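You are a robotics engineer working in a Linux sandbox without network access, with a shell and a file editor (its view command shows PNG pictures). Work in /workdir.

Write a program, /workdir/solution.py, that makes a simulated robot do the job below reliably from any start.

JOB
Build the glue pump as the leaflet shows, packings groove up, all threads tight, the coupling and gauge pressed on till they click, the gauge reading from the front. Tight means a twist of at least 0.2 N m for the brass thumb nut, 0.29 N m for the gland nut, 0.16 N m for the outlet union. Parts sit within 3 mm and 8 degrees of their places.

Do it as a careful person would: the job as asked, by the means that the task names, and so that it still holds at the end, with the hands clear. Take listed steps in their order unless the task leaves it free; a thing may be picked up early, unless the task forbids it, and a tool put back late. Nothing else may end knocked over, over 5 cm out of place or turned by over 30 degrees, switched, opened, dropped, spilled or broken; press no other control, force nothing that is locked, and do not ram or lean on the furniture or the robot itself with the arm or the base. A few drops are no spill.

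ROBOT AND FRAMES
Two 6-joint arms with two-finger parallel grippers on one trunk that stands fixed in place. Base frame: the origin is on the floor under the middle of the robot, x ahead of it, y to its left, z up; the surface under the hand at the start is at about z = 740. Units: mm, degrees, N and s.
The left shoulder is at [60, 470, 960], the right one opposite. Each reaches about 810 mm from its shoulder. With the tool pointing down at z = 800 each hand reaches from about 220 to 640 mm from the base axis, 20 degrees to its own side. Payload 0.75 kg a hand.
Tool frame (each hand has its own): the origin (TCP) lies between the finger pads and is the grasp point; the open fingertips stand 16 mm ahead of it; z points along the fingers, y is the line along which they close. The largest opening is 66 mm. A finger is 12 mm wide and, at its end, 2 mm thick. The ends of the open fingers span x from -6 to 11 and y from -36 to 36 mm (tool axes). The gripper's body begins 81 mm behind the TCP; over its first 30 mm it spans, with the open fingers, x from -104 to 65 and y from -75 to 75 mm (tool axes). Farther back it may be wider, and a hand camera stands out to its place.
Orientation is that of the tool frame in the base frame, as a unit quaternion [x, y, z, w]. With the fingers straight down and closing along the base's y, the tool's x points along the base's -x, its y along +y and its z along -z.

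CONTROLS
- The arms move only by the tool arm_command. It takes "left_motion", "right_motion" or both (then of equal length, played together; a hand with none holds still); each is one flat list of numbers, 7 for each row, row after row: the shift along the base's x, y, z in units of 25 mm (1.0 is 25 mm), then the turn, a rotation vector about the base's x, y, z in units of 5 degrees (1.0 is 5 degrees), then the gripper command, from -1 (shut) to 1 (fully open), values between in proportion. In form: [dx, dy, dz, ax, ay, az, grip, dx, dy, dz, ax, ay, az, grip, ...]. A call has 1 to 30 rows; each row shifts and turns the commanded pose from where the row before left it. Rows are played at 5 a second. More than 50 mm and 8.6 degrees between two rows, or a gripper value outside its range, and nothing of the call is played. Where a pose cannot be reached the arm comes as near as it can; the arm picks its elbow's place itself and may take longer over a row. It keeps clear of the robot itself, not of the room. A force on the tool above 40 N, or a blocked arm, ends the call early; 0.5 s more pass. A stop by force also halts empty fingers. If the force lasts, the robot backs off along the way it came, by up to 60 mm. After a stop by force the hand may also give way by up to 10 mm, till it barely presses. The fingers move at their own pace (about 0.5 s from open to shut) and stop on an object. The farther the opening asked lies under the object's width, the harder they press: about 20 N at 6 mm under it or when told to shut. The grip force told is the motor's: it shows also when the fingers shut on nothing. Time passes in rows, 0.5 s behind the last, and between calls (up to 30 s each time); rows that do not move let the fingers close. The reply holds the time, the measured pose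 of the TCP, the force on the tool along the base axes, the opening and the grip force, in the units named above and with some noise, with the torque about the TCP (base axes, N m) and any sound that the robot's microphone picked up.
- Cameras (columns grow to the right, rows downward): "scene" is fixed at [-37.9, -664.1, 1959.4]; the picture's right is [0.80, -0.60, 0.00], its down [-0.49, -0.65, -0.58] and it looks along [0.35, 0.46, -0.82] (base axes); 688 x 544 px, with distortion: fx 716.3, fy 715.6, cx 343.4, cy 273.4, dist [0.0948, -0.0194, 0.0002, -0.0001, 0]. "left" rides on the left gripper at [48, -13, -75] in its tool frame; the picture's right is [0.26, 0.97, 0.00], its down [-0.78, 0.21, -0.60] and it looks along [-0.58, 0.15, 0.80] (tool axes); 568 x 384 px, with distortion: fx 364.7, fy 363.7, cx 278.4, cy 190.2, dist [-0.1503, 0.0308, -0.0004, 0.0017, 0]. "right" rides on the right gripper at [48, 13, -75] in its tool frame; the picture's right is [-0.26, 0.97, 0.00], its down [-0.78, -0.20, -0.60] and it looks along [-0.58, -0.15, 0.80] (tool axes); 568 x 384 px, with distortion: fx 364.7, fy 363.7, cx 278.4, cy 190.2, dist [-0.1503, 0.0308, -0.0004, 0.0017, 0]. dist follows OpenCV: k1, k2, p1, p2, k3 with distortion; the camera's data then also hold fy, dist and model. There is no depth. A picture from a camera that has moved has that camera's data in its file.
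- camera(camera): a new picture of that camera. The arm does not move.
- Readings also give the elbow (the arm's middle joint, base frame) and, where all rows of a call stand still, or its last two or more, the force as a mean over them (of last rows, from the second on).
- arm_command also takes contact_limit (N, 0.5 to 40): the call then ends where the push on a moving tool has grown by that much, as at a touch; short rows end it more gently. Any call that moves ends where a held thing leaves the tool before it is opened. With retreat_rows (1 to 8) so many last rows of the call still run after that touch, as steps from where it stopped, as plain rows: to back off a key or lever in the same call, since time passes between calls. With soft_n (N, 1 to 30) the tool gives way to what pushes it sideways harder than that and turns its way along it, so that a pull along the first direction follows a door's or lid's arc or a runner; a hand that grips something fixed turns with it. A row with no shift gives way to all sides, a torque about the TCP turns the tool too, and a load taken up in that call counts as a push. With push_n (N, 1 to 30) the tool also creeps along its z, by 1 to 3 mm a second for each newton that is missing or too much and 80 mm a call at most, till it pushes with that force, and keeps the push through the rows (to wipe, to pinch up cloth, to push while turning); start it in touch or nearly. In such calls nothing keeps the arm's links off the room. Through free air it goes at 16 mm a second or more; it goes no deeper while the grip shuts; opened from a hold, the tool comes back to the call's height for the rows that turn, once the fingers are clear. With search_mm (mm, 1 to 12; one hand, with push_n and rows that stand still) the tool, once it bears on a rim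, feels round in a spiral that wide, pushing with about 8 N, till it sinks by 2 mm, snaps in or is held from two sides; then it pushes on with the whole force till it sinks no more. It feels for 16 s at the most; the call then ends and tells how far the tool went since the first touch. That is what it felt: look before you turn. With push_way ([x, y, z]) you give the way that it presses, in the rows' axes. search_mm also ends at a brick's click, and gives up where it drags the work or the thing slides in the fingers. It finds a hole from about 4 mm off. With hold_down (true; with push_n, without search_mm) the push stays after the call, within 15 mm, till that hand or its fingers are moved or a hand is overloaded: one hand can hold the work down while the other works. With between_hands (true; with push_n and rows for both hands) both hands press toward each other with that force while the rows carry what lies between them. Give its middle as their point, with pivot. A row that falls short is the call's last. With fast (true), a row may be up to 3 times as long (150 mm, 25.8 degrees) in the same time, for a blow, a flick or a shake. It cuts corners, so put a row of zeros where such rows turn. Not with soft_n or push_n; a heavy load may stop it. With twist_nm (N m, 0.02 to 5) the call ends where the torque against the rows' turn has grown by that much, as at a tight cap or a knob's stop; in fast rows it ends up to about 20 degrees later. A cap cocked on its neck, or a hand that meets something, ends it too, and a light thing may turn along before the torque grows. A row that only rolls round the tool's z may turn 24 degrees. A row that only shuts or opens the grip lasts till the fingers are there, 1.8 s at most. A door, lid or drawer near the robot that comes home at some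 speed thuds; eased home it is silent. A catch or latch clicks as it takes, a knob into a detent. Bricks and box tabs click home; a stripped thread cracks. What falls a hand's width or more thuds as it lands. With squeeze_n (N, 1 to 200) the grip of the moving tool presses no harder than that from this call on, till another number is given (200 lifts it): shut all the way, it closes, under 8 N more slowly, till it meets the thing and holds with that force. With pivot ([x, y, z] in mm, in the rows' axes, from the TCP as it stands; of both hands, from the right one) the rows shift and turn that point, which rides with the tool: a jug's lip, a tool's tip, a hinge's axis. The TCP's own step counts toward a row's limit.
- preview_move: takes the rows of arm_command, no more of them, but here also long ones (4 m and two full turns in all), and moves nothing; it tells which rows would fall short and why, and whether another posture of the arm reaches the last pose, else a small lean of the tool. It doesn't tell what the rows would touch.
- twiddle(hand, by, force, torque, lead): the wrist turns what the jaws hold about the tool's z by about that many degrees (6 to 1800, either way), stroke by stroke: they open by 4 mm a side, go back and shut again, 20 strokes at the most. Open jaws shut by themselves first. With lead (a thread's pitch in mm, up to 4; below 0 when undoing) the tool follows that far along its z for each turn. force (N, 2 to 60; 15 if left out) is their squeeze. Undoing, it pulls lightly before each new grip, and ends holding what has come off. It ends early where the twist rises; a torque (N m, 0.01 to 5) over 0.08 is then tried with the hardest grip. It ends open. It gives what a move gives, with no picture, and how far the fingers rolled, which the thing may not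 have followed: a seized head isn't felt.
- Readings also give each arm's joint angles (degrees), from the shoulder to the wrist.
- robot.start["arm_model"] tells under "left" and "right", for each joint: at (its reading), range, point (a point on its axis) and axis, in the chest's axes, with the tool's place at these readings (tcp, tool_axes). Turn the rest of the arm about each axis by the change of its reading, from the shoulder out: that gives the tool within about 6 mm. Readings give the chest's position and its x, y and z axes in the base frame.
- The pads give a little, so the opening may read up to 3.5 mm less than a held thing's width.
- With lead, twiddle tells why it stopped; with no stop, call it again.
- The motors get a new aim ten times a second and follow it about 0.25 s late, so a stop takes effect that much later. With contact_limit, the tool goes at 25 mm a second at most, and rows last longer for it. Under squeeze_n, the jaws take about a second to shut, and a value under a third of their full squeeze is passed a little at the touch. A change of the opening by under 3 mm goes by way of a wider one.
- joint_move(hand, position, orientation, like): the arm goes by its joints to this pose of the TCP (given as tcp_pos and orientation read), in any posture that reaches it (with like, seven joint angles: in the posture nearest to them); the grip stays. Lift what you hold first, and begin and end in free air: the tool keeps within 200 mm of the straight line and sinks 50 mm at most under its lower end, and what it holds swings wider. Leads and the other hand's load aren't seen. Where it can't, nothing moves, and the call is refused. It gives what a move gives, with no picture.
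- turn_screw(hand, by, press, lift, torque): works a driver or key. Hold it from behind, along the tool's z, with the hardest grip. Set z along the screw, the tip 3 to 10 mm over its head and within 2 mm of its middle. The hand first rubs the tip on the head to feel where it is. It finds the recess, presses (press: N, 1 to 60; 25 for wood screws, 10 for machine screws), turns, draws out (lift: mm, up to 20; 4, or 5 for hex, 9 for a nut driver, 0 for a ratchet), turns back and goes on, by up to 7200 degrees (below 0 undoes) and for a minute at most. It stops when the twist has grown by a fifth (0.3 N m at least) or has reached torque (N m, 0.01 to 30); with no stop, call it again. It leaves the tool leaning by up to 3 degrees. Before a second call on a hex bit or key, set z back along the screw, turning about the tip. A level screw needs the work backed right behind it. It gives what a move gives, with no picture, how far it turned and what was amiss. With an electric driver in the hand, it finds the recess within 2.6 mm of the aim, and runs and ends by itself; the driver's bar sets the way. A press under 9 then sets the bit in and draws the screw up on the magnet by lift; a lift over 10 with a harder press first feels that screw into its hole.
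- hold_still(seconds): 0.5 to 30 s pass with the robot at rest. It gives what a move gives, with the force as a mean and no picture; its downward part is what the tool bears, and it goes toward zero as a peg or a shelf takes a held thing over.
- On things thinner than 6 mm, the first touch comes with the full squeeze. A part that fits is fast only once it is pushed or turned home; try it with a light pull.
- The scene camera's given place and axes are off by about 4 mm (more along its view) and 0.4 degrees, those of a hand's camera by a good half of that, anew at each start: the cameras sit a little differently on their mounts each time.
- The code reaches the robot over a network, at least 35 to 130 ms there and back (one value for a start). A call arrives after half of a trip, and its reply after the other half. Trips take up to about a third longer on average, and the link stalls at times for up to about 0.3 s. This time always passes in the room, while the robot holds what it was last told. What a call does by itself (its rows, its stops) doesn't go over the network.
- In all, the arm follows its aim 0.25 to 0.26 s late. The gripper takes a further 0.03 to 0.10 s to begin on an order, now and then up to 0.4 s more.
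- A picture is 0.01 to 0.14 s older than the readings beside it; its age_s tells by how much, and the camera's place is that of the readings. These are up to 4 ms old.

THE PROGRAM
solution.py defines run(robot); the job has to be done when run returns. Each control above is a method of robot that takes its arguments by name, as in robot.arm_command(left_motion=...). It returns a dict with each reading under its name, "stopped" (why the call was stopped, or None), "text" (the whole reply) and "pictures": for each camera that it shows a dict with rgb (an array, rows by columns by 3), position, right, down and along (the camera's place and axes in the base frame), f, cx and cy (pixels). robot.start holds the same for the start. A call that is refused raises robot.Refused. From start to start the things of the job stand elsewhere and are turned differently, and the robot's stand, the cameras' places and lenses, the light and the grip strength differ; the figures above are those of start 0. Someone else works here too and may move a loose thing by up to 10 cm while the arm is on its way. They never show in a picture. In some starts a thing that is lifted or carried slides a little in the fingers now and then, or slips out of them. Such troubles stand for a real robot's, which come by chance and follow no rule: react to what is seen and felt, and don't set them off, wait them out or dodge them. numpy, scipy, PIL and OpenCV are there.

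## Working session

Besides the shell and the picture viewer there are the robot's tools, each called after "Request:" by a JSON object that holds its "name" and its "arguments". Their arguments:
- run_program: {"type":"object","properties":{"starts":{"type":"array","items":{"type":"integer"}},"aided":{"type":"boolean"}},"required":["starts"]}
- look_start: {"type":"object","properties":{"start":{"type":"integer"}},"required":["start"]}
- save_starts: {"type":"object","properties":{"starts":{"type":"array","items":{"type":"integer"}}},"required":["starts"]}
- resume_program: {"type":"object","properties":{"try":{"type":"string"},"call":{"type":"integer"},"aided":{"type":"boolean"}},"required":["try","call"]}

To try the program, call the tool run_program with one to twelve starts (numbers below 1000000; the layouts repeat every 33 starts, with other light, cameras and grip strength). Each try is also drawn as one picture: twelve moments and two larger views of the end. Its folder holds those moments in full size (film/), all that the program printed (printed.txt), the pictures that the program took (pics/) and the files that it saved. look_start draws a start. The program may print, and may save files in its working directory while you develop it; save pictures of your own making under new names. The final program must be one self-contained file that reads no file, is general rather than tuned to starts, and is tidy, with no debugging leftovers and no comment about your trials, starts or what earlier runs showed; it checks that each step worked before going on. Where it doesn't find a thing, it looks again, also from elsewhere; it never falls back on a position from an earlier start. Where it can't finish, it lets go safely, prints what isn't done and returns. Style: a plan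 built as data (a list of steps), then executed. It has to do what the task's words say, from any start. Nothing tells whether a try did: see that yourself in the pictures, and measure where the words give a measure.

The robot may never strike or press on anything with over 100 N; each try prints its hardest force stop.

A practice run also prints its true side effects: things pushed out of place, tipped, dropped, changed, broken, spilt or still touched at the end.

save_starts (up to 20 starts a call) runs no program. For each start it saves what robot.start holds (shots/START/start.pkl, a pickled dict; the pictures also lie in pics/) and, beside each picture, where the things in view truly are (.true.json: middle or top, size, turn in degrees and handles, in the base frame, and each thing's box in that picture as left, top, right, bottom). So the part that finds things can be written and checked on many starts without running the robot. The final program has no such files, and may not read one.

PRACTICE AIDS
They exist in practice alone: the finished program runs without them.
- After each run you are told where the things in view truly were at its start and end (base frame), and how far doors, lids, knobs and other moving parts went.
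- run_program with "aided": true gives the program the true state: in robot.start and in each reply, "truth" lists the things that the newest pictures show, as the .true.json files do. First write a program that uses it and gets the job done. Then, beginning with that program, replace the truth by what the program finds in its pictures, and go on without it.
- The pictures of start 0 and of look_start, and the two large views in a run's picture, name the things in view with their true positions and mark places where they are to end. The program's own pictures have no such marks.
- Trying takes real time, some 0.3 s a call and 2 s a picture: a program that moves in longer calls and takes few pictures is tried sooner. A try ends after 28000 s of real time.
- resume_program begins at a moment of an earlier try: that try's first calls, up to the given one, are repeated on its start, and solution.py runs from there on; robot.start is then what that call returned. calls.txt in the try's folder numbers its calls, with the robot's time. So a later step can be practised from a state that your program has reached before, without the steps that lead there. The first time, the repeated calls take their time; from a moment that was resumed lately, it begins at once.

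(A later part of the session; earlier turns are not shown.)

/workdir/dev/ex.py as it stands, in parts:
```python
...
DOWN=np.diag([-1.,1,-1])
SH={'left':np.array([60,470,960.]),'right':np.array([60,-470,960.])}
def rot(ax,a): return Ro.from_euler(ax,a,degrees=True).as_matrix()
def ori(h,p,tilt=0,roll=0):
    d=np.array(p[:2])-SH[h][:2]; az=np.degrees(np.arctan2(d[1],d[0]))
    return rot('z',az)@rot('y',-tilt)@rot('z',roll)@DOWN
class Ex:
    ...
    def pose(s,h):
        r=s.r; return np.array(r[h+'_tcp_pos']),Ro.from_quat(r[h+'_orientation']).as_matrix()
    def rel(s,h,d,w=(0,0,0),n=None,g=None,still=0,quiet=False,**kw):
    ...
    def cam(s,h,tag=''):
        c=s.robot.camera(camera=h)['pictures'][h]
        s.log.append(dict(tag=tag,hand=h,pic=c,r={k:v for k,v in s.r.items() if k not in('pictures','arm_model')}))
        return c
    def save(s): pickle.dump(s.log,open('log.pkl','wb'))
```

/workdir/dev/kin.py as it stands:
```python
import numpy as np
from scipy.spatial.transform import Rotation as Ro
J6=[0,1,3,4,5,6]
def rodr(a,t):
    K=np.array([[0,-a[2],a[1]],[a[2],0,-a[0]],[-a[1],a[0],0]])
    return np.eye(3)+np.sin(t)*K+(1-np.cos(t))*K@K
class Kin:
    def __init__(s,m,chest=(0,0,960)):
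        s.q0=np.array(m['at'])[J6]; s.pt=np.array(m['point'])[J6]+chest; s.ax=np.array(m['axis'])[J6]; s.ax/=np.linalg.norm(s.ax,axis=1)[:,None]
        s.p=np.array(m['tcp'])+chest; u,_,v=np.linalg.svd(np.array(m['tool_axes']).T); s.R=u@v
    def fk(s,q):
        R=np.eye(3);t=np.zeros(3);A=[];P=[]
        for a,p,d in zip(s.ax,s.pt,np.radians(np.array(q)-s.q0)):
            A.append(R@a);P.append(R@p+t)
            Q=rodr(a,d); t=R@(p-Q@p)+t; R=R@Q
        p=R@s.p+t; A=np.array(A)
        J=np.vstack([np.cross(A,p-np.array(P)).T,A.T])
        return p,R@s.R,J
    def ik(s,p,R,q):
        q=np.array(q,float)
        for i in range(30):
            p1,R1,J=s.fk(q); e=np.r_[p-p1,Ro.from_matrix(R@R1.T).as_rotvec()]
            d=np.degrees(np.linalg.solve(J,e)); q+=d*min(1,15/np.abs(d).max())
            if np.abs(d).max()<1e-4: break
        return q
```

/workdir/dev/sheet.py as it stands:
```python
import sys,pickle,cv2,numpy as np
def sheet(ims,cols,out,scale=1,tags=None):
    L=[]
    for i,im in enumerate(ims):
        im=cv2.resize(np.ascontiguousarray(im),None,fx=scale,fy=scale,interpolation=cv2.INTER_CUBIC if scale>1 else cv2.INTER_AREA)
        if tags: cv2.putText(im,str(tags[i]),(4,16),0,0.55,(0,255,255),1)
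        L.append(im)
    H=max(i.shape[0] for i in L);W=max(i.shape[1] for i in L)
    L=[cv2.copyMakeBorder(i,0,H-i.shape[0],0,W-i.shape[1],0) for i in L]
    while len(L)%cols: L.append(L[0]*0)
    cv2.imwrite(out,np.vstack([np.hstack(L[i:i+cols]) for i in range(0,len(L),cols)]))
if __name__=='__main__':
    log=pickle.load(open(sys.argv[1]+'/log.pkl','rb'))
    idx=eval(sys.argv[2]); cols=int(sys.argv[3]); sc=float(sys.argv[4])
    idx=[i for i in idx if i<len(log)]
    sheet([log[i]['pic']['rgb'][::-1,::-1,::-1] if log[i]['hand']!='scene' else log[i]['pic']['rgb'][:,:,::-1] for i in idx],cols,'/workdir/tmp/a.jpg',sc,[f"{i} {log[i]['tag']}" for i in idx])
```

```bash
cd /workdir; cat > tmp/an.py <<'E'
import sys,pickle; sys.path.insert(0,'dev')
from kin import *
import cv2
st,L=pickle.load(open('runs/006_start0/id.pkl','rb'))
k=Kin(st['arm_model']['left']); h='left'
pc=np.array(st[h+'_tcp_pos']);Rc=Ro.from_quat(st[h+'_orientation']).as_matrix()
Q=[];QC=[];E=[]
for i,(d,w,kw,r) in enumerate(L):
    pc=pc+d;Rc=Ro.from_rotvec(w,degrees=True).as_matrix()@Rc
    q=np.array(r[h+'_joint angles'])[J6]; p=np.array(r[h+'_tcp_pos'])
    qc=k.ik(pc,Rc,q); Q.append(q);QC.append(qc); E.append(k.fk(q)[0]-p)
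Q=np.array(Q);QC=np.array(QC); print(np.mean(E,0),np.std(E,0))
im=np.full((6*220,1900,3),255,np.uint8)
for j in range(6):
    lo=min(Q[:,j].min(),QC[:,j].min());hi=max(Q[:,j].max(),QC[:,j].max())
    for A,c in ((Q,(0,0,255)),(QC,(255,0,0))):
        pts=np.c_[np.arange(len(Q))*7.7+10,j*220+210-(A[:,j]-lo)/(hi-lo)*200].astype(np.int32)
        cv2.polylines(im,[pts],False,c,1,cv2.LINE_AA)
    cv2.putText(im,f'j{j} range {hi-lo:.1f}',(5,j*220+20),0,.6,(0,0,0))
cv2.imwrite('tmp/a.png',im)
E
python3 tmp/an.py; python3 -c "import matplotlib" ; python3 -c "import torch"; python3 -c "import sklearn"; python3 -c "import numba"; which gcc g++ cc clang
```

```text
[-0.06982238  0.00733158 -0.00320115] [0.26365796 0.28267231 0.31503531]Traceback (most recent call last):
  File "<string>", line 1, in <module>
    import matplotlib
ModuleNotFoundError: No module named 'matplotlib'
Traceback (most recent call last):
  File "<string>", line 1, in <module>
    import torch
ModuleNotFoundError: No module named 'torch'
Traceback (most recent call last):
  File "<string>", line 1, in <module>
    import sklearn
ModuleNotFoundError: No module named 'sklearn'
Traceback (most recent call last):
  File "<string>", line 1, in <module>
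    import numba
ModuleNotFoundError: No module named 'numba'
which: no gcc in (/usr/local/sbin:/usr/local/bin:/usr/sbin:/usr/bin:/sbin:/bin)
which: no g++ in (/usr/local/sbin:/usr/local/bin:/usr/sbin:/usr/bin:/sbin:/bin)
which: no cc in (/usr/local/sbin:/usr/local/bin:/usr/sbin:/usr/bin:/sbin:/bin)
which: no clang in (/usr/local/sbin:/usr/local/bin:/usr/sbin:/usr/bin:/sbin:/bin)
```

View /workdir/tmp/a.png

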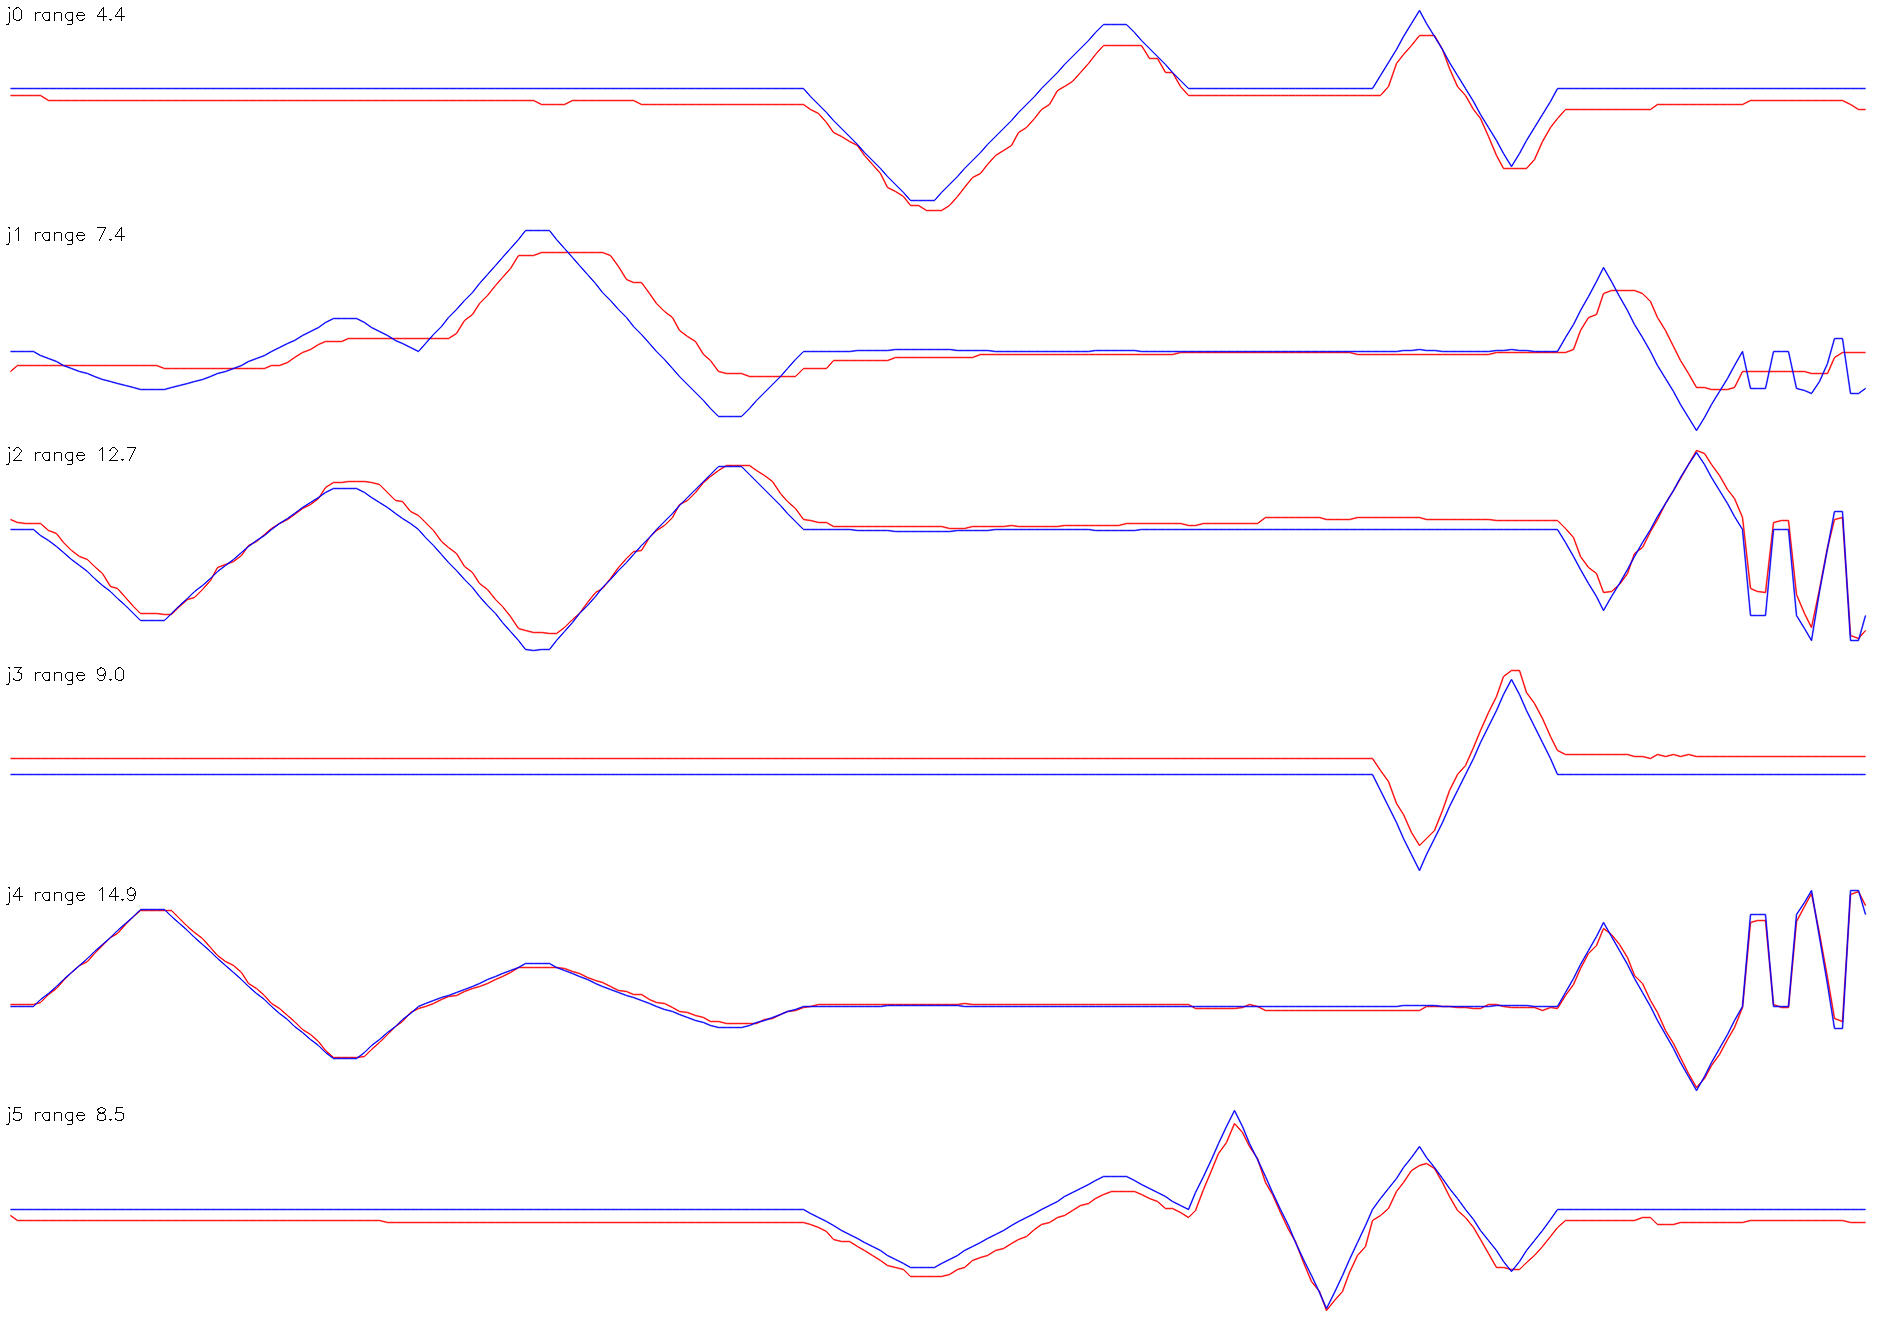

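```bash
cd /workdir; cat > solution.py <<'E'
import sys; sys.path.insert(0,'/workdir/dev')
from ex import *
class Ex2(Ex):
    def __init__(s,robot):
        super().__init__(robot); s.c={h:(s.pose(h)[0],DOWN) for h in s.g}
    def goto(s,h,p,R,**kw):
        p0,R0=s.c[h]; p=np.array(p,float); s.c[h]=(p,R)
        return s.rel(h,p-p0,Ro.from_matrix(R@R0.T).as_rotvec(degrees=True),**kw)
def run(robot):
    e=Ex2(robot)
    e.goto('left',[400,200,1000],rot('z',-90)@rot('y',-54)@DOWN)
    for roll in (0,90):
        for g in (1,-1):
            e.goto('right',[380,-40,930],rot('z',roll)@DOWN,g=g,still=3); e.cam('left','grip')
    e.cam('right','shut')
    e.goto('left',[350,400,1000],DOWN)
    u=np.array([.92,.39,0]); R=rot('z',23)@rot('y',-25)@DOWN
    P=np.array([428,12,768])-u*160
    e.goto('right',P+[0,0,100],R); e.goto('right',P,R,still=3); e.cam('right','push')
    for i in range(1,12):
        r=e.goto('right',P+u*10*i,R,n=3)
        if r['stopped']: print(r['text']); break
    e.cam('right','push')
    e.rel('right',-u*40); e.rel('right',[0,0,150]); e.cam('scene')
    e.save()
E
```

```text
(no output)
```

Request:
{"name": "run_program", "arguments": {"starts": [0]}}

```text
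start 0: the program ran to its end; ended at 33 s after 26 calls; force stops 1, the hardest at 40 N; side effects: none; picture: runs/007_start0/film.png
truly, at the start (base frame, mm): pump foot middle [428.0, 12.0, 800.0], turned 23.0 degrees; ceramic valve seat middle [567.0, 199.0, 748.0], turned 9.0 degrees; large steel ball middle [553.0, 151.0, 749.0], turned -56.0 degrees; brass ball cage middle [337.0, 386.0, 757.0], turned -148.0 degrees; pump cylinder middle [493.0, 243.0, 778.0], turned 50.0 degrees; orange gasket middle [502.0, 483.0, 744.0], turned -143.0 degrees; pump piston middle [466.0, 368.0, 790.0], turned 157.0 degrees; top casting middle [653.0, 418.0, 761.0], turned -122.0 degrees; support ring middle [632.0, -246.0, 744.0], turned 74.0 degrees; blue packing middle [416.0, -179.0, 744.0], turned 115.0 degrees; white packing middle [364.0, -339.0, 744.0], turned -74.0 degrees; blue packing middle [533.0, -244.0, 744.0], turned -68.0 degrees; small steel ball middle [429.0, 270.0, 747.0], turned 73.0 degrees; brass thumb nut middle [533.0, -144.0, 747.0], turned -81.0 degrees; brass thumb nut middle [343.0, -168.0, 747.0], turned -141.0 degrees; brass thumb nut middle [601.0, -442.0, 747.0], turned -83.0 degrees
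truly, at the end (base frame, mm): pump foot middle [443.0, 18.0, 800.0], turned 23.0 degrees; ceramic valve seat middle [567.0, 199.0, 748.0], turned 9.0 degrees; large steel ball middle [553.0, 151.0, 749.0], turned -56.0 degrees; brass ball cage middle [337.0, 386.0, 757.0], turned -148.0 degrees; pump cylinder middle [493.0, 243.0, 778.0], turned 50.0 degrees; orange gasket middle [502.0, 483.0, 744.0], turned -143.0 degrees; pump piston middle [466.0, 368.0, 790.0], turned 157.0 degrees; top casting middle [653.0, 418.0, 761.0], turned -122.0 degrees; support ring middle [632.0, -246.0, 744.0], turned 74.0 degrees; blue packing middle [416.0, -179.0, 744.0], turned 115.0 degrees; white packing middle [364.0, -339.0, 744.0], turned -74.0 degrees; blue packing middle [533.0, -244.0, 744.0], turned -68.0 degrees; small steel ball middle [429.0, 270.0, 747.0], turned 73.0 degrees; brass thumb nut middle [533.0, -144.0, 747.0], turned -81.0 degrees; brass thumb nut middle [343.0, -168.0, 747.0], turned -141.0 degrees; brass thumb nut middle [601.0, -442.0, 747.0], turned -83.0 degrees
t [287.3 -51.7 770. ] F [-5.6, -13.1, 4.0] op 0.0 15.4 None
right t 23.3 ask [9.2 3.9 0. ] [0. 0. 0.] got [ 7.6  4.1 -0.3] [-0.13 -0.05  0.11] at [294.9 -47.6 769.7] F [-6.0, -13.2, 4.9] op 0.0 15.4 None
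right t 24.4 ask [9.2 3.9 0. ] [0. 0. 0.] got [11.2  2.7 -0.8] [ 0.13  0.05 -0.11] at [306.1 -44.9 768.9] F [-6.5, -13.8, 4.7] op 0.0 15.6 None
right t 25.6 ask [9.2 3.9 0. ] [0. 0. 0.] got [ 3.5  3.7 -2.4] [-0.51  0.47  0.28] at [309.6 -41.2 766.5] F [-10.5, -16.9, 4.0] op 0.0 15.5 None
right t 26.8 ask [9.2 3.9 0. ] [0. 0. 0.] got [-0.5  2.3 -6.8] [-0.79  0.8   0.09] at [309.1 -38.9 759.7] F [-20.7, -23.6, 4.9] op 0.0 15.1 None
right t 27.9 ask [9.2 3.9 0. ] [0. 0. 0.] got [ 1.1  6.2 -0.6] [-0.2   0.4   0.59] at [310.2 -32.7 759.1] F [-27.1, -26.1, 8.3] op 0.0 15.8 None
right t 29.1 ask [9.2 3.9 0. ] [0. 0. 0.] got [8.5 6.5 0.1] [ 0.22 -0.07  0.15] at [318.7 -26.2 759.2] F [-28.1, -23.3, 7.4] op 0.0 16.0 None
right t 30.1 ask [9.2 3.9 0. ] [0. 0. 0.] got [0.8 2.5 0. ] [0.17 0.15 0.16] at [319.5 -23.7 759.2] F [3.8, 11.1, 0.6] op 0.0 0.1 stopped in row 2 (right hand): the force on the tool passed its limit at 40 N (the readings are from after the stop); the commanded pose is now the measured one
clock: 30.1
left_tcp_pos: [347.7, 399.8, 1006.2]
left_orientation: [0.003, 1.0, -0.002, 0.003]
left_contact_force: [6.6, -0.7, 4.6]
left_wrist_torque: [0.03, 0.35, -0.02]
left_opening: 66.0
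left_finger_force: 0.0
left_joint angles: [13.6, -11.0, 0.0, 112.5, 0.2, 78.2, 13.2]
left_elbow: [61.1, 470.0, 1266.0]
right_tcp_pos: [319.5, -23.7, 759.2]
right_orientation: [-0.21, 0.958, 0.037, 0.192]
right_contact_force: [3.8, 11.1, 0.6]
right_wrist_torque: [-0.32, 0.12, -0.19]
right_opening: 0.0
right_finger_force: 0.1
right_joint angles: [65.5, 40.3, 0.0, 93.2, -28.4, 32.8, 62.9]
right_elbow: [159.2, -251.9, 1150.1]
right joints allow a turn about the tool's z of: [110.0, -130.0]
chest position: [0.1, 0.1, 960.0]
chest axes: [[1.0, 0.0, 0.0001], [0.0, 1.0, 0.0], [-0.0001, 0.0, 1.0]]
stops so far: 1, the hardest at 40 N
stopped in row 2 (right hand): the force on the tool passed its limit at 40 N (the readings are from after the stop); the commanded pose is now the measured one
right t 31.1 ask [-36.8 -15.6  -0. ] [0. 0. 0.] got [-29.  -17.4   0.4] [-0.43 -0.33 -0.45] at [290.5 -41.1 759.6] F [10.4, 13.0, -2.6] op 0.0 0.1 None
right t 32.6 ask [  0.   0. 150.] [0. 0. 0.] got [ -7.9  -0.1 138.5] [-1.45  0.75  0.45] at [282.6 -41.2 898.1] F [0.0, -1.2, -8.6] op 0.0 0.0 None
```

```bash
cd /workdir; python3 dev/sheet.py runs/007_start0 "[0,1,2,3,4,5]" 3 1.2
```

```text
(no output)
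```

View /workdir/tmp/a.jpg

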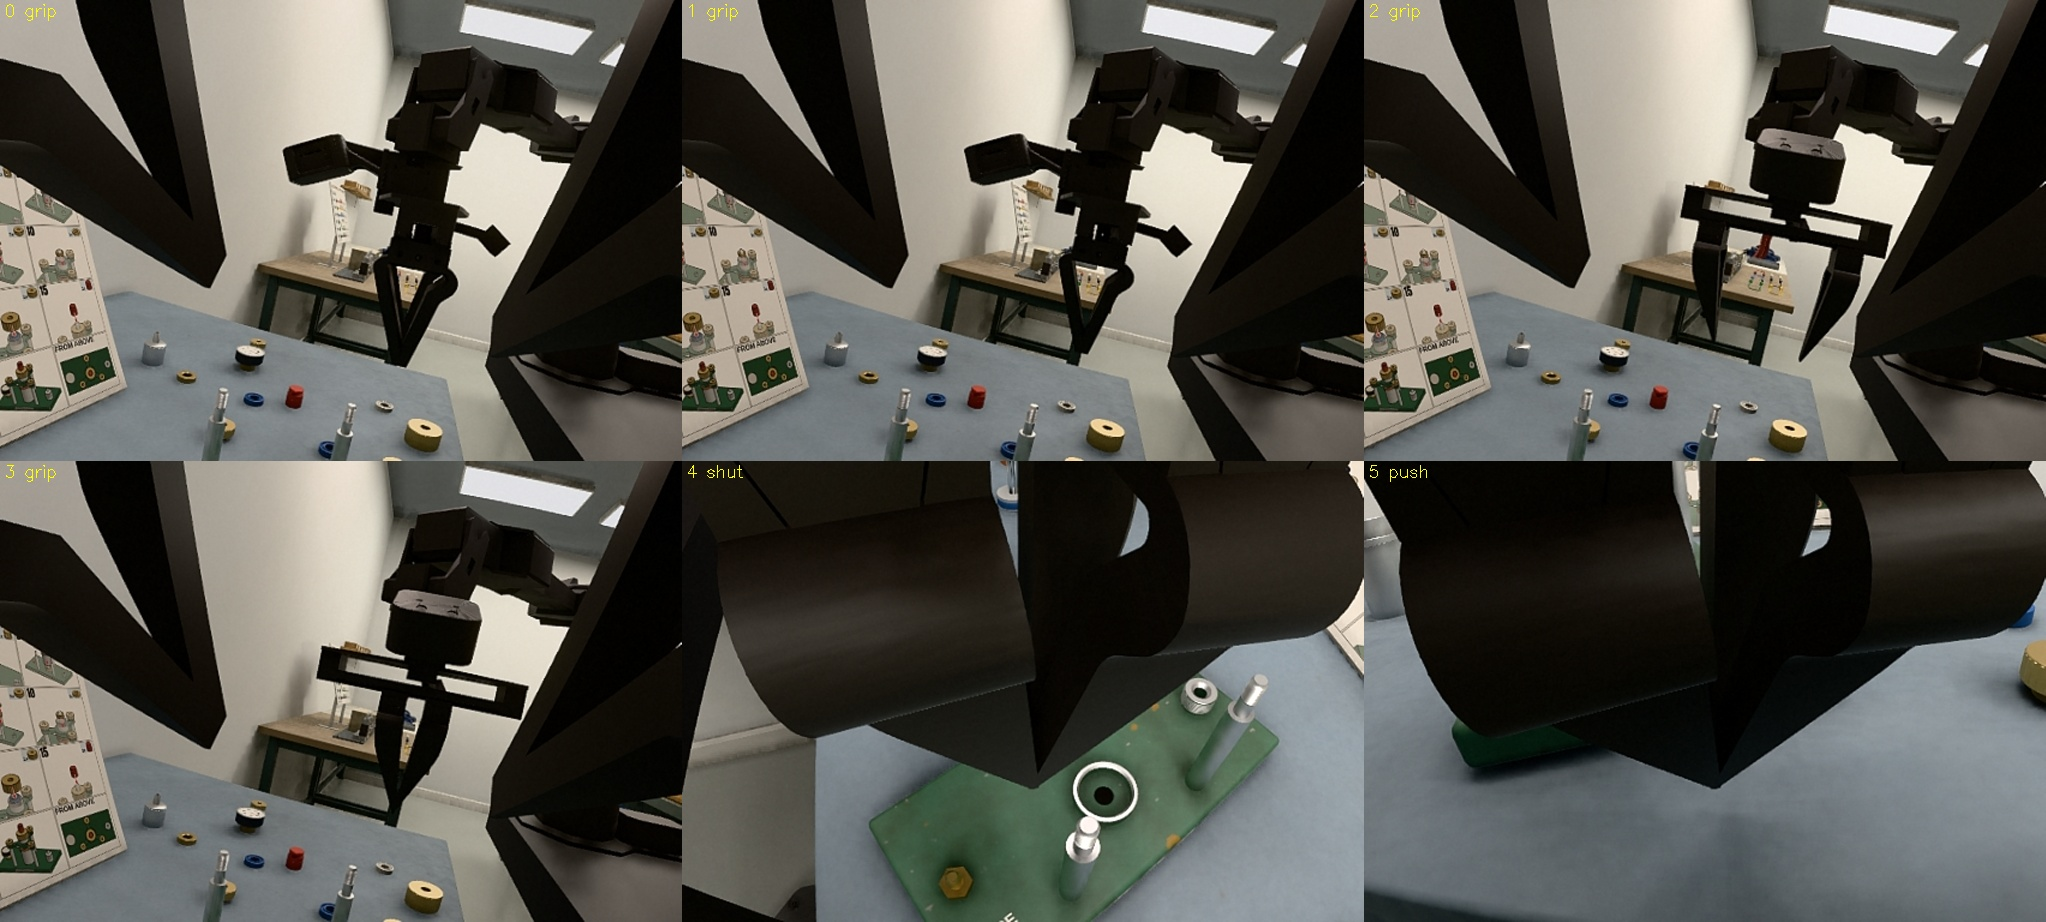

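```bash
cd /workdir; cat >> dev/ex.py <<'E'
class Ex2(Ex):
    def __init__(s,robot):
        super().__init__(robot); s.c={h:(s.pose(h)[0],DOWN) for h in s.g}
    def goto(s,h,p,R,**kw):
        p0,R0=s.c[h]; p=np.array(p,float); s.c[h]=(p,R)
        r=s.rel(h,p-p0,Ro.from_matrix(R@R0.T).as_rotvec(degrees=True),**kw)
        if r['stopped']: s.c[h]=s.pose(h)
        return r
E
cat > solution.py <<'E'
import sys; sys.path.insert(0,'/workdir/dev')
from ex import *
def run(robot):
    e=Ex2(robot)
    e.goto('right',[300,-350,1000],DOWN,quiet=True)
    h='left'; P=np.array([411,52,810.]); R=ori(h,P,0,90)
    e.goto(h,P+[0,0,130],R,quiet=True); e.cam(h)
    e.goto(h,P,R,still=2); e.cam(h)
    e.goto(h,P,R,g=-1,still=4); e.cam(h)
    u=np.array([-.64,.77,0])
    for i in range(1,13):
        r=e.goto(h,e.c[h][0]+u*10,R,n=3)
    e.cam(h)
    e.goto(h,*e.pose(h),quiet=True);  e.goto(h,*e.c[h],g=1,still=3,quiet=True)
    e.goto(h,e.c[h][0]+[0,0,150],R,quiet=True); e.cam('scene')
    e.save()
E
```

```text
(no output)
```

Request:
{"name": "run_program", "arguments": {"starts": [0]}}

```text
start 0: the program ran to its end; ended at 27 s after 24 calls; force stops 7, the hardest at 40 N; side effects: none; picture: runs/008_start0/film.png
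truly, at the start (base frame, mm): pump foot middle [428.0, 12.0, 800.0], turned 23.0 degrees; ceramic valve seat middle [567.0, 199.0, 748.0], turned 9.0 degrees; large steel ball middle [553.0, 151.0, 749.0], turned -56.0 degrees; brass ball cage middle [337.0, 386.0, 757.0], turned -148.0 degrees; pump cylinder middle [493.0, 243.0, 778.0], turned 50.0 degrees; orange gasket middle [502.0, 483.0, 744.0], turned -143.0 degrees; pump piston middle [466.0, 368.0, 790.0], turned 157.0 degrees; top casting middle [653.0, 418.0, 761.0], turned -122.0 degrees; support ring middle [632.0, -246.0, 744.0], turned 74.0 degrees; blue packing middle [416.0, -179.0, 744.0], turned 115.0 degrees; white packing middle [364.0, -339.0, 744.0], turned -74.0 degrees; blue packing middle [533.0, -244.0, 744.0], turned -68.0 degrees; small steel ball middle [429.0, 270.0, 747.0], turned 73.0 degrees; brass thumb nut middle [533.0, -144.0, 747.0], turned -81.0 degrees; brass thumb nut middle [343.0, -168.0, 747.0], turned -141.0 degrees; brass thumb nut middle [601.0, -442.0, 747.0], turned -83.0 degrees
truly, at the end (base frame, mm): pump foot middle [422.0, 23.0, 800.0], turned 25.0 degrees; ceramic valve seat middle [567.0, 199.0, 748.0], turned 9.0 degrees; large steel ball middle [553.0, 151.0, 749.0], turned -56.0 degrees; brass ball cage middle [337.0, 386.0, 757.0], turned -148.0 degrees; pump cylinder middle [493.0, 243.0, 778.0], turned 50.0 degrees; orange gasket middle [502.0, 483.0, 744.0], turned -143.0 degrees; pump piston middle [466.0, 368.0, 790.0], turned 157.0 degrees; top casting middle [653.0, 418.0, 761.0], turned -122.0 degrees; support ring middle [632.0, -246.0, 744.0], turned 74.0 degrees; blue packing middle [416.0, -179.0, 744.0], turned 115.0 degrees; white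 packing middle [364.0, -339.0, 744.0], turned -74.0 degrees; blue packing middle [533.0, -244.0, 744.0], turned -68.0 degrees; small steel ball middle [429.0, 270.0, 747.0], turned 73.0 degrees; brass thumb nut middle [533.0, -144.0, 747.0], turned -81.0 degrees; brass thumb nut middle [343.0, -168.0, 747.0], turned -141.0 degrees; brass thumb nut middle [601.0, -442.0, 747.0], turned -83.0 degrees
6 -0.04] at [409.4  54.6 814.5] F [22.1, -25.0, -5.0] op 13.0 20.2 None
left t 11.5 ask [-6.4  7.7  0. ] [0. 0. 0.] got [-1.5  1.7  0.1] [-0.18 -0.18  0.15] at [407.9  56.3 814.6] F [-12.0, 15.5, -3.3] op 13.0 20.2 stopped in row 2 (left hand): the force on the tool passed its limit at 40 N (the readings are from after the stop); the commanded pose is now the measured one
left t 12.7 ask [-6.4  7.7  0. ] [1.3  1.45 0.25] got [-1.   1.   0.3] [ 0.39  0.26 -0.14] at [406.9  57.3 814.9] F [5.1, -6.6, -7.2] op 13.0 20.0 None
left t 13.8 ask [-6.4  7.7  0. ] [0. 0. 0.] got [-0.7  1.2 -0.2] [-0.18 -0.19 -0.22] at [406.2  58.5 814.7] F [-13.2, 14.8, -4.0] op 13.0 19.8 stopped in row 3 (left hand): the force on the tool passed its limit at 40 N (the readings are from after the stop); the commanded pose is now the measured one
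left t 15.3 ask [-6.4  7.7  0. ] [1.09 1.37 0.61] got [-0.2  0.4  0.1] [-0.25  0.03 -0.  ] at [406.   58.9 814.8] F [0.4, -1.6, -0.4] op 13.0 19.9 stopped in row 3 (left hand): the force on the tool passed its limit at 40 N (the readings are from after the stop); the commanded pose is now the measured one
left t 16.4 ask [-6.4  7.7  0. ] [1.34 1.34 0.61] got [0.  0.3 0.2] [-0.04  0.11  0.11] at [406.   59.2 815. ] F [11.3, -13.6, -7.2] op 13.0 20.1 None
left t 17.4 ask [-6.4  7.7  0. ] [0. 0. 0.] got [-1.4  1.9  0. ] [-0.07 -0.15  0.  ] at [404.6  61.1 815. ] F [-12.7, 13.7, -3.3] op 13.0 19.9 stopped in row 3 (left hand): the force on the tool passed its limit at 40 N (the readings are from after the stop); the commanded pose is now the measured one
left t 18.6 ask [-6.4  7.7  0. ] [1.45 1.38 0.5 ] got [-0.2  0.2  0.1] [0.11 0.04 0.  ] at [404.4  61.3 815.1] F [11.6, -13.6, -6.9] op 13.0 20.2 None
left t 19.6 ask [-6.4  7.7  0. ] [0. 0. 0.] got [-1.4  1.6 -0.2] [-0.11 -0.04  0.11] at [403.   62.9 814.9] F [-12.5, 14.1, -4.0] op 13.0 19.9 stopped in row 3 (left hand): the force on the tool passed its limit at 40 N (the readings are from after the stop); the commanded pose is now the measured one
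left t 20.8 ask [-6.4  7.7  0. ] [1.45 1.38 0.4 ] got [-0.2  0.3  0.2] [ 0.18  0.19 -0.  ] at [402.8  63.2 815.1] F [7.4, -9.0, -4.4] op 13.0 20.2 None
left t 21.9 ask [-6.4  7.7  0. ] [0. 0. 0.] got [-1.2  1.7  0. ] [-0.18 -0.19  0.  ] at [401.6  64.9 815.1] F [-12.5, 14.6, -3.7] op 13.0 20.2 stopped in row 3 (left hand): the force on the tool passed its limit at 40 N (the readings are from after the stop); the commanded pose is now the measured one
```

```bash
cd /workdir; cat > solution.py <<'E'
import sys; sys.path.insert(0,'/workdir/dev')
from ex import *
def run(robot):
    e=Ex2(robot)
    e.goto('left',[300,450,1000],DOWN,quiet=True)
    h='right'; P=np.array([400,-45,810.]); R=ori(h,P,0,0)
    e.goto(h,P+[0,0,130],R,quiet=True); e.cam(h)
    e.goto(h,P,R,still=2); e.cam(h)
    e.goto(h,P,R,g=-1,still=4); e.cam(h)
    for i in range(1,13):
        p=SH[h]+rot('z',1.1*i)@(P-SH[h])
        r=e.goto(h,p,ori(h,p),n=3)
        if r['stopped']: break
    e.cam(h)
    e.goto(h,*e.pose(h),quiet=True);  e.goto(h,*e.c[h],g=1,still=3,quiet=True)
    e.goto(h,e.c[h][0]+[0,0,150],R,quiet=True); e.cam('scene')
    e.save()
E
```

```text
(no output)
```

Request:
{"name": "run_program", "arguments": {"starts": [0]}}

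```text
start 0: the program ran to its end; ended at 23 s after 20 calls; force stops 0; side effects: none; picture: runs/009_start0/film.png
truly, at the start (base frame, mm): pump foot middle [428.0, 12.0, 800.0], turned 23.0 degrees; ceramic valve seat middle [567.0, 199.0, 748.0], turned 9.0 degrees; large steel ball middle [553.0, 151.0, 749.0], turned -56.0 degrees; brass ball cage middle [337.0, 386.0, 757.0], turned -148.0 degrees; pump cylinder middle [493.0, 243.0, 778.0], turned 50.0 degrees; orange gasket middle [502.0, 483.0, 744.0], turned -143.0 degrees; pump piston middle [466.0, 368.0, 790.0], turned 157.0 degrees; top casting middle [653.0, 418.0, 761.0], turned -122.0 degrees; support ring middle [632.0, -246.0, 744.0], turned 74.0 degrees; blue packing middle [416.0, -179.0, 744.0], turned 115.0 degrees; white packing middle [364.0, -339.0, 744.0], turned -74.0 degrees; blue packing middle [533.0, -244.0, 744.0], turned -68.0 degrees; small steel ball middle [429.0, 270.0, 747.0], turned 73.0 degrees; brass thumb nut middle [533.0, -144.0, 747.0], turned -81.0 degrees; brass thumb nut middle [343.0, -168.0, 747.0], turned -141.0 degrees; brass thumb nut middle [601.0, -442.0, 747.0], turned -83.0 degrees
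truly, at the end (base frame, mm): pump foot middle [428.0, 12.0, 800.0], turned 23.0 degrees; ceramic valve seat middle [567.0, 199.0, 748.0], turned 9.0 degrees; large steel ball middle [553.0, 151.0, 749.0], turned -56.0 degrees; brass ball cage middle [337.0, 386.0, 757.0], turned -148.0 degrees; pump cylinder middle [493.0, 243.0, 778.0], turned 50.0 degrees; orange gasket middle [502.0, 483.0, 744.0], turned -143.0 degrees; pump piston middle [466.0, 368.0, 790.0], turned 157.0 degrees; top casting middle [653.0, 418.0, 761.0], turned -122.0 degrees; support ring middle [632.0, -246.0, 744.0], turned 74.0 degrees; blue packing middle [416.0, -179.0, 744.0], turned 115.0 degrees; white packing middle [364.0, -339.0, 744.0], turned -74.0 degrees; blue packing middle [533.0, -244.0, 744.0], turned -68.0 degrees; small steel ball middle [429.0, 270.0, 747.0], turned 73.0 degrees; brass thumb nut middle [533.0, -144.0, 747.0], turned -81.0 degrees; brass thumb nut middle [601.0, -442.0, 747.0], turned -83.0 degrees; gland nut middle [308.0, -265.0, 751.0], turned 67.0 degrees
right t 6.2 ask [   0.    0. -130.] [0. 0. 0.] got [   0.6    0.9 -124.4] [ 0.25 -0.26 -0.  ] at [397.1 -45.4 815.3] F [2.5, 4.2, 6.3] op 66.0 0.1 None
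right t 8.3 ask [0. 0. 0.] [0. 0. 0.] got [-0.2 -0.9 -1. ] [ 0.05 -0.1   0.1 ] at [396.9 -46.3 814.3] F [9.7, 11.3, 9.8] op 12.8 20.0 None
right t 9.5 ask [-8.22  6.45  0.  ] [0.  0.  1.1] got [-0.1  0.2  0. ] [-0.36 -0.3   0.26] at [396.8 -46.1 814.3] F [0.5, -5.6, 6.0] op 12.8 20.3 None
right t 10.7 ask [-8.34  6.29  0.  ] [0.  0.  1.1] got [-0.1  0.1  0.1] [-0.26 -0.51  0.31] at [396.7 -46.  814.4] F [3.1, -8.6, 6.4] op 12.8 19.8 None
right t 11.8 ask [-8.46  6.13  0.  ] [0.  0.  1.1] got [-0.1  0.1  0. ] [-0.36 -0.3   0.51] at [396.6 -45.9 814.4] F [5.9, -12.7, 7.2] op 12.8 20.1 None
right t 13.0 ask [-8.58  5.96  0.  ] [0.  0.  1.1] got [-0.1  0.4  0.3] [-0.31 -0.4   0.36] at [396.5 -45.5 814.7] F [16.6, -7.3, 9.2] op 12.8 19.8 None
right t 14.2 ask [-8.69  5.8   0.  ] [0.  0.  1.1] got [0.  0.1 0.1] [-0.05 -0.15  0.16] at [396.5 -45.4 814.8] F [13.5, -17.9, 6.7] op 12.8 19.6 None
right t 15.3 ask [-8.8   5.63  0.  ] [0.  0.  1.1] got [0. 0. 0.] [-0.05 -0.15  0.1 ] at [396.5 -45.4 814.8] F [21.2, -15.6, 8.8] op 12.8 19.4 None
right t 16.5 ask [-8.91  5.46  0.  ] [0.  0.  1.1] got [0.  0.1 0.1] [-0.    0.    0.15] at [396.5 -45.3 814.9] F [26.4, -13.7, 9.4] op 12.8 20.1 None
right t 18.1 ask [-9.01  5.29  0.  ] [0.  0.  1.1] got [ 0.  -0.6 -0.4] [-0.1  -0.05  0.1 ] at [396.5 -45.9 814.5] F [-3.6, -4.4, -0.3] op 12.8 20.2 stopped in row 3 (right hand): the arm was blocked; the commanded pose is now the measured one
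```

```bash
cd /workdir; cat > solution.py <<'E'
import sys; sys.path.insert(0,'/workdir/dev')
from ex import *
def run(robot):
    e=Ex2(robot)
    e.goto('right',[300,-350,1000],DOWN,quiet=True)
    h='left'; P=np.array([411,52,805.]); R=ori(h,P,20,0)
    e.goto(h,P+[0,0,130],R,quiet=True)
    e.goto(h,P,R,still=2); e.cam(h)
    e.goto(h,P,R,g=-1,still=4); e.cam(h)
    for way,n in (([-.64,.77,0],22),([-.64,.77,0],30),([-.6,.72,0.35],26),([-.6,.72,0.35],30)):
        try:
            r=e.rel(h,[0,0,0],n=20,push_n=n,push_way=way)
            print(r['text'].split('chest axes')[1][60:])
        except robot.Refused as x: print(x)
    e.cam(h)
    e.rel(h,[0,0,0],g=1,still=3)
    e.rel(h,[0,0,150]); e.cam('scene')
    e.save()
E
```

```text
(no output)
```

Request:
{"name": "run_program", "arguments": {"starts": [0]}}

```text
start 0: the program ran to its end; ended at 28 s after 14 calls; force stops 0; side effects: none; picture: runs/010_start0/film.png
truly, at the start (base frame, mm): pump foot middle [428.0, 12.0, 800.0], turned 23.0 degrees; ceramic valve seat middle [567.0, 199.0, 748.0], turned 9.0 degrees; large steel ball middle [553.0, 151.0, 749.0], turned -56.0 degrees; brass ball cage middle [337.0, 386.0, 757.0], turned -148.0 degrees; pump cylinder middle [493.0, 243.0, 778.0], turned 50.0 degrees; orange gasket middle [502.0, 483.0, 744.0], turned -143.0 degrees; pump piston middle [466.0, 368.0, 790.0], turned 157.0 degrees; top casting middle [653.0, 418.0, 761.0], turned -122.0 degrees; support ring middle [632.0, -246.0, 744.0], turned 74.0 degrees; blue packing middle [416.0, -179.0, 744.0], turned 115.0 degrees; white packing middle [364.0, -339.0, 744.0], turned -74.0 degrees; blue packing middle [533.0, -244.0, 744.0], turned -68.0 degrees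; small steel ball middle [429.0, 270.0, 747.0], turned 73.0 degrees; brass thumb nut middle [533.0, -144.0, 747.0], turned -81.0 degrees; brass thumb nut middle [343.0, -168.0, 747.0], turned -141.0 degrees; brass thumb nut middle [601.0, -442.0, 747.0], turned -83.0 degrees
truly, at the end (base frame, mm): pump foot middle [428.0, 12.0, 800.0], turned 23.0 degrees; ceramic valve seat middle [567.0, 199.0, 748.0], turned 9.0 degrees; large steel ball middle [553.0, 151.0, 749.0], turned -56.0 degrees; brass ball cage middle [337.0, 386.0, 757.0], turned -148.0 degrees; pump cylinder middle [493.0, 243.0, 778.0], turned 50.0 degrees; orange gasket middle [502.0, 483.0, 744.0], turned -143.0 degrees; pump piston middle [466.0, 368.0, 790.0], turned 157.0 degrees; top casting middle [653.0, 418.0, 761.0], turned -122.0 degrees; support ring middle [632.0, -246.0, 744.0], turned 74.0 degrees; blue packing middle [416.0, -179.0, 744.0], turned 115.0 degrees; white packing middle [364.0, -339.0, 744.0], turned -74.0 degrees; blue packing middle [533.0, -244.0, 744.0], turned -68.0 degrees; small steel ball middle [429.0, 270.0, 747.0], turned 73.0 degrees; brass thumb nut middle [533.0, -144.0, 747.0], turned -81.0 degrees; brass thumb nut middle [343.0, -168.0, 747.0], turned -141.0 degrees; brass thumb nut middle [601.0, -442.0, 747.0], turned -83.0 degrees
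left t 6.1 ask [   0.    0. -130.] [0. 0. 0.] got [   1.2   -2.1 -125.5] [-0.6  -0.49 -0.05] at [410.8  54.6 811.9] F [1.7, -1.4, 6.0] op 66.0 0.1 None
left t 8.1 ask [0. 0. 0.] [0. 0. 0.] got [ 1.   1.3 -0.4] [-0.08  0.01 -0.27] at [411.8  55.9 811.5] F [3.3, -2.1, 8.5] op 12.8 20.2 None
left t 10.1 ask [0. 0. 0.] [0. 0. 0.] got [-16.7  17.3 -12.9] [ 0.84  0.85 -0.34] at [395.1  73.2 798.6] F [-7.4, 6.8, -0.9] op 0.0 14.4 stopped in row 7 (left hand): the held thing left the tool; the commanded pose is now the measured one
d in row 7 (left hand): the held thing left the tool; the commanded pose is now the measured one
left t 14.6 ask [0. 0. 0.] [0. 0. 0.] got [-51.   60.6  -3.4] [ 0.53  0.52 -0.17] at [344.1 133.8 795.2] F [8.4, -11.4, -8.0] op 0.0 14.4 None

left t 19.2 ask [0. 0. 0.] [0. 0. 0.] got [-46.2  56.2  33. ] [-0.28 -0.24  0.21] at [297.9 190.  828.2] F [7.6, -11.3, -7.2] op 0.0 14.3 None

left t 23.8 ask [0. 0. 0.] [0. 0. 0.] got [-46.9  56.   32.5] [-0.56 -0.38 -0.06] at [251.  246.  860.7] F [7.3, -9.5, -7.0] op 0.0 14.2 None

left t 26.4 ask [0. 0. 0.] [0. 0. 0.] got [ 0.2  0.5 -0.1] [ 0.16 -0.2   0.04] at [251.2 246.5 860.6] F [2.3, -2.5, 1.0] op 66.0 0.0 None
left t 28.0 ask [  0.   0. 150.] [0. 0. 0.] got [  0.   -3.4 144.7] [ 0.15  0.58 -0.01] at [ 251.2  243.1 1005.3] F [2.9, -1.7, -7.3] op 66.0 0.1 None
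```

```bash
cd /workdir; sed -i 's/R=ori(h,P,20,0)/R=ori(h,P,0,90)/' solution.py; sed -i 's/for way,n in .*/for way,n in (([-.64,.77,0],24),([-.64,.77,0],30),([-.6,.72,0.35],30)):/' solution.py
```

```text
(no output)
```

Request:
{"name": "run_program", "arguments": {"starts": [0]}}

```text
start 0: the program ran to its end; ended at 16 s after 13 calls; force stops 3, the hardest at 40 N; side effects: none; picture: runs/011_start0/film.png
truly, at the start (base frame, mm): pump foot middle [428.0, 12.0, 800.0], turned 23.0 degrees; ceramic valve seat middle [567.0, 199.0, 748.0], turned 9.0 degrees; large steel ball middle [553.0, 151.0, 749.0], turned -56.0 degrees; brass ball cage middle [337.0, 386.0, 757.0], turned -148.0 degrees; pump cylinder middle [493.0, 243.0, 778.0], turned 50.0 degrees; orange gasket middle [502.0, 483.0, 744.0], turned -143.0 degrees; pump piston middle [466.0, 368.0, 790.0], turned 157.0 degrees; top casting middle [653.0, 418.0, 761.0], turned -122.0 degrees; support ring middle [632.0, -246.0, 744.0], turned 74.0 degrees; blue packing middle [416.0, -179.0, 744.0], turned 115.0 degrees; white packing middle [364.0, -339.0, 744.0], turned -74.0 degrees; blue packing middle [533.0, -244.0, 744.0], turned -68.0 degrees; small steel ball middle [429.0, 270.0, 747.0], turned 73.0 degrees; brass thumb nut middle [533.0, -144.0, 747.0], turned -81.0 degrees; brass thumb nut middle [343.0, -168.0, 747.0], turned -141.0 degrees; brass thumb nut middle [601.0, -442.0, 747.0], turned -83.0 degrees
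truly, at the end (base frame, mm): pump foot middle [423.0, 21.0, 800.0], turned 25.0 degrees; ceramic valve seat middle [567.0, 199.0, 748.0], turned 9.0 degrees; large steel ball middle [553.0, 151.0, 749.0], turned -56.0 degrees; brass ball cage middle [337.0, 386.0, 757.0], turned -148.0 degrees; pump cylinder middle [493.0, 243.0, 778.0], turned 50.0 degrees; pump piston middle [466.0, 368.0, 790.0], turned 157.0 degrees; top casting middle [653.0, 418.0, 761.0], turned -122.0 degrees; support ring middle [632.0, -246.0, 744.0], turned 74.0 degrees; blue packing middle [416.0, -179.0, 744.0], turned 115.0 degrees; white packing middle [364.0, -339.0, 744.0], turned -74.0 degrees; blue packing middle [533.0, -244.0, 744.0], turned -68.0 degrees; small steel ball middle [429.0, 270.0, 747.0], turned 73.0 degrees; brass thumb nut middle [533.0, -144.0, 747.0], turned -81.0 degrees; brass thumb nut middle [343.0, -168.0, 747.0], turned -141.0 degrees; brass thumb nut middle [601.0, -442.0, 747.0], turned -83.0 degrees; gland nut middle [308.0, -265.0, 751.0], turned 67.0 degrees
left t 5.7 ask [   0.    0. -130.] [0. 0. 0.] got [  -0.2   -1.2 -125. ] [-0.25 -0.33  0.11] at [409.7  53.8 811.4] F [2.1, -1.7, 5.6] op 66.0 0.1 None
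left t 7.7 ask [0. 0. 0.] [0. 0. 0.] got [-0.1  0.  -1.8] [0.11 0.04 0.  ] at [409.6  53.8 809.6] F [-3.3, 5.2, 4.1] op 12.8 20.2 None
left t 9.0 ask [0. 0. 0.] [0. 0. 0.] got [-2.5  3.8 -0.1] [-1.17 -1.15 -0.11] at [407.1  57.6 809.5] F [-15.5, 19.1, -0.9] op 13.0 19.9 stopped in row 4 (left hand): the force on the tool passed its limit at 40 N (the readings are from after the stop); the commanded pose is now the measured one

stops so far: 1, the hardest at 40 N
stopped in row 4 (left hand): the force on the tool passed its limit at 40 N (the readings are from after the stop); the commanded pose is now the measured one
left t 10.4 ask [0. 0. 0.] [0. 0. 0.] got [-1.9  2.4 -0.2] [-1.59 -1.31 -0.26] at [405.2  60.  809.3] F [-12.3, 14.5, -3.9] op 13.5 20.4 stopped in row 5 (left hand): the force on the tool passed its limit at 40 N (the readings are from after the stop); the commanded pose is now the measured one

stops so far: 2, the hardest at 40 N
stopped in row 5 (left hand): the force on the tool passed its limit at 40 N (the readings are from after the stop); the commanded pose is now the measured one
left t 11.7 ask [0. 0. 0.] [0. 0. 0.] got [-2.2  3.4  0.1] [-0.74 -0.64 -0.11] at [403.   63.4 809.4] F [-13.1, 14.8, -2.4] op 13.7 20.0 stopped in row 4 (left hand): the force on the tool passed its limit at 40 N (the readings are from after the stop); the commanded pose is now the measured one
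, 1.0]]
stops so far: 3, the hardest at 40 N
stopped in row 4 (left hand): the force on the tool passed its limit at 40 N (the readings are from after the stop); the commanded pose is now the measured one
left t 14.3 ask [0. 0. 0.] [0. 0. 0.] got [-0.1  0.  -0.1] [-0.25  0.03 -0.01] at [402.9  63.4 809.3] F [2.0, -2.5, 0.0] op 65.8 0.0 None
left t 16.0 ask [  0.   0. 150.] [0. 0. 0.] got [  2.6  -6.2 132.5] [1.35 0.97 0.01] at [405.5  57.2 941.8] F [0.9, -1.2, -8.1] op 65.8 0.0 None
```

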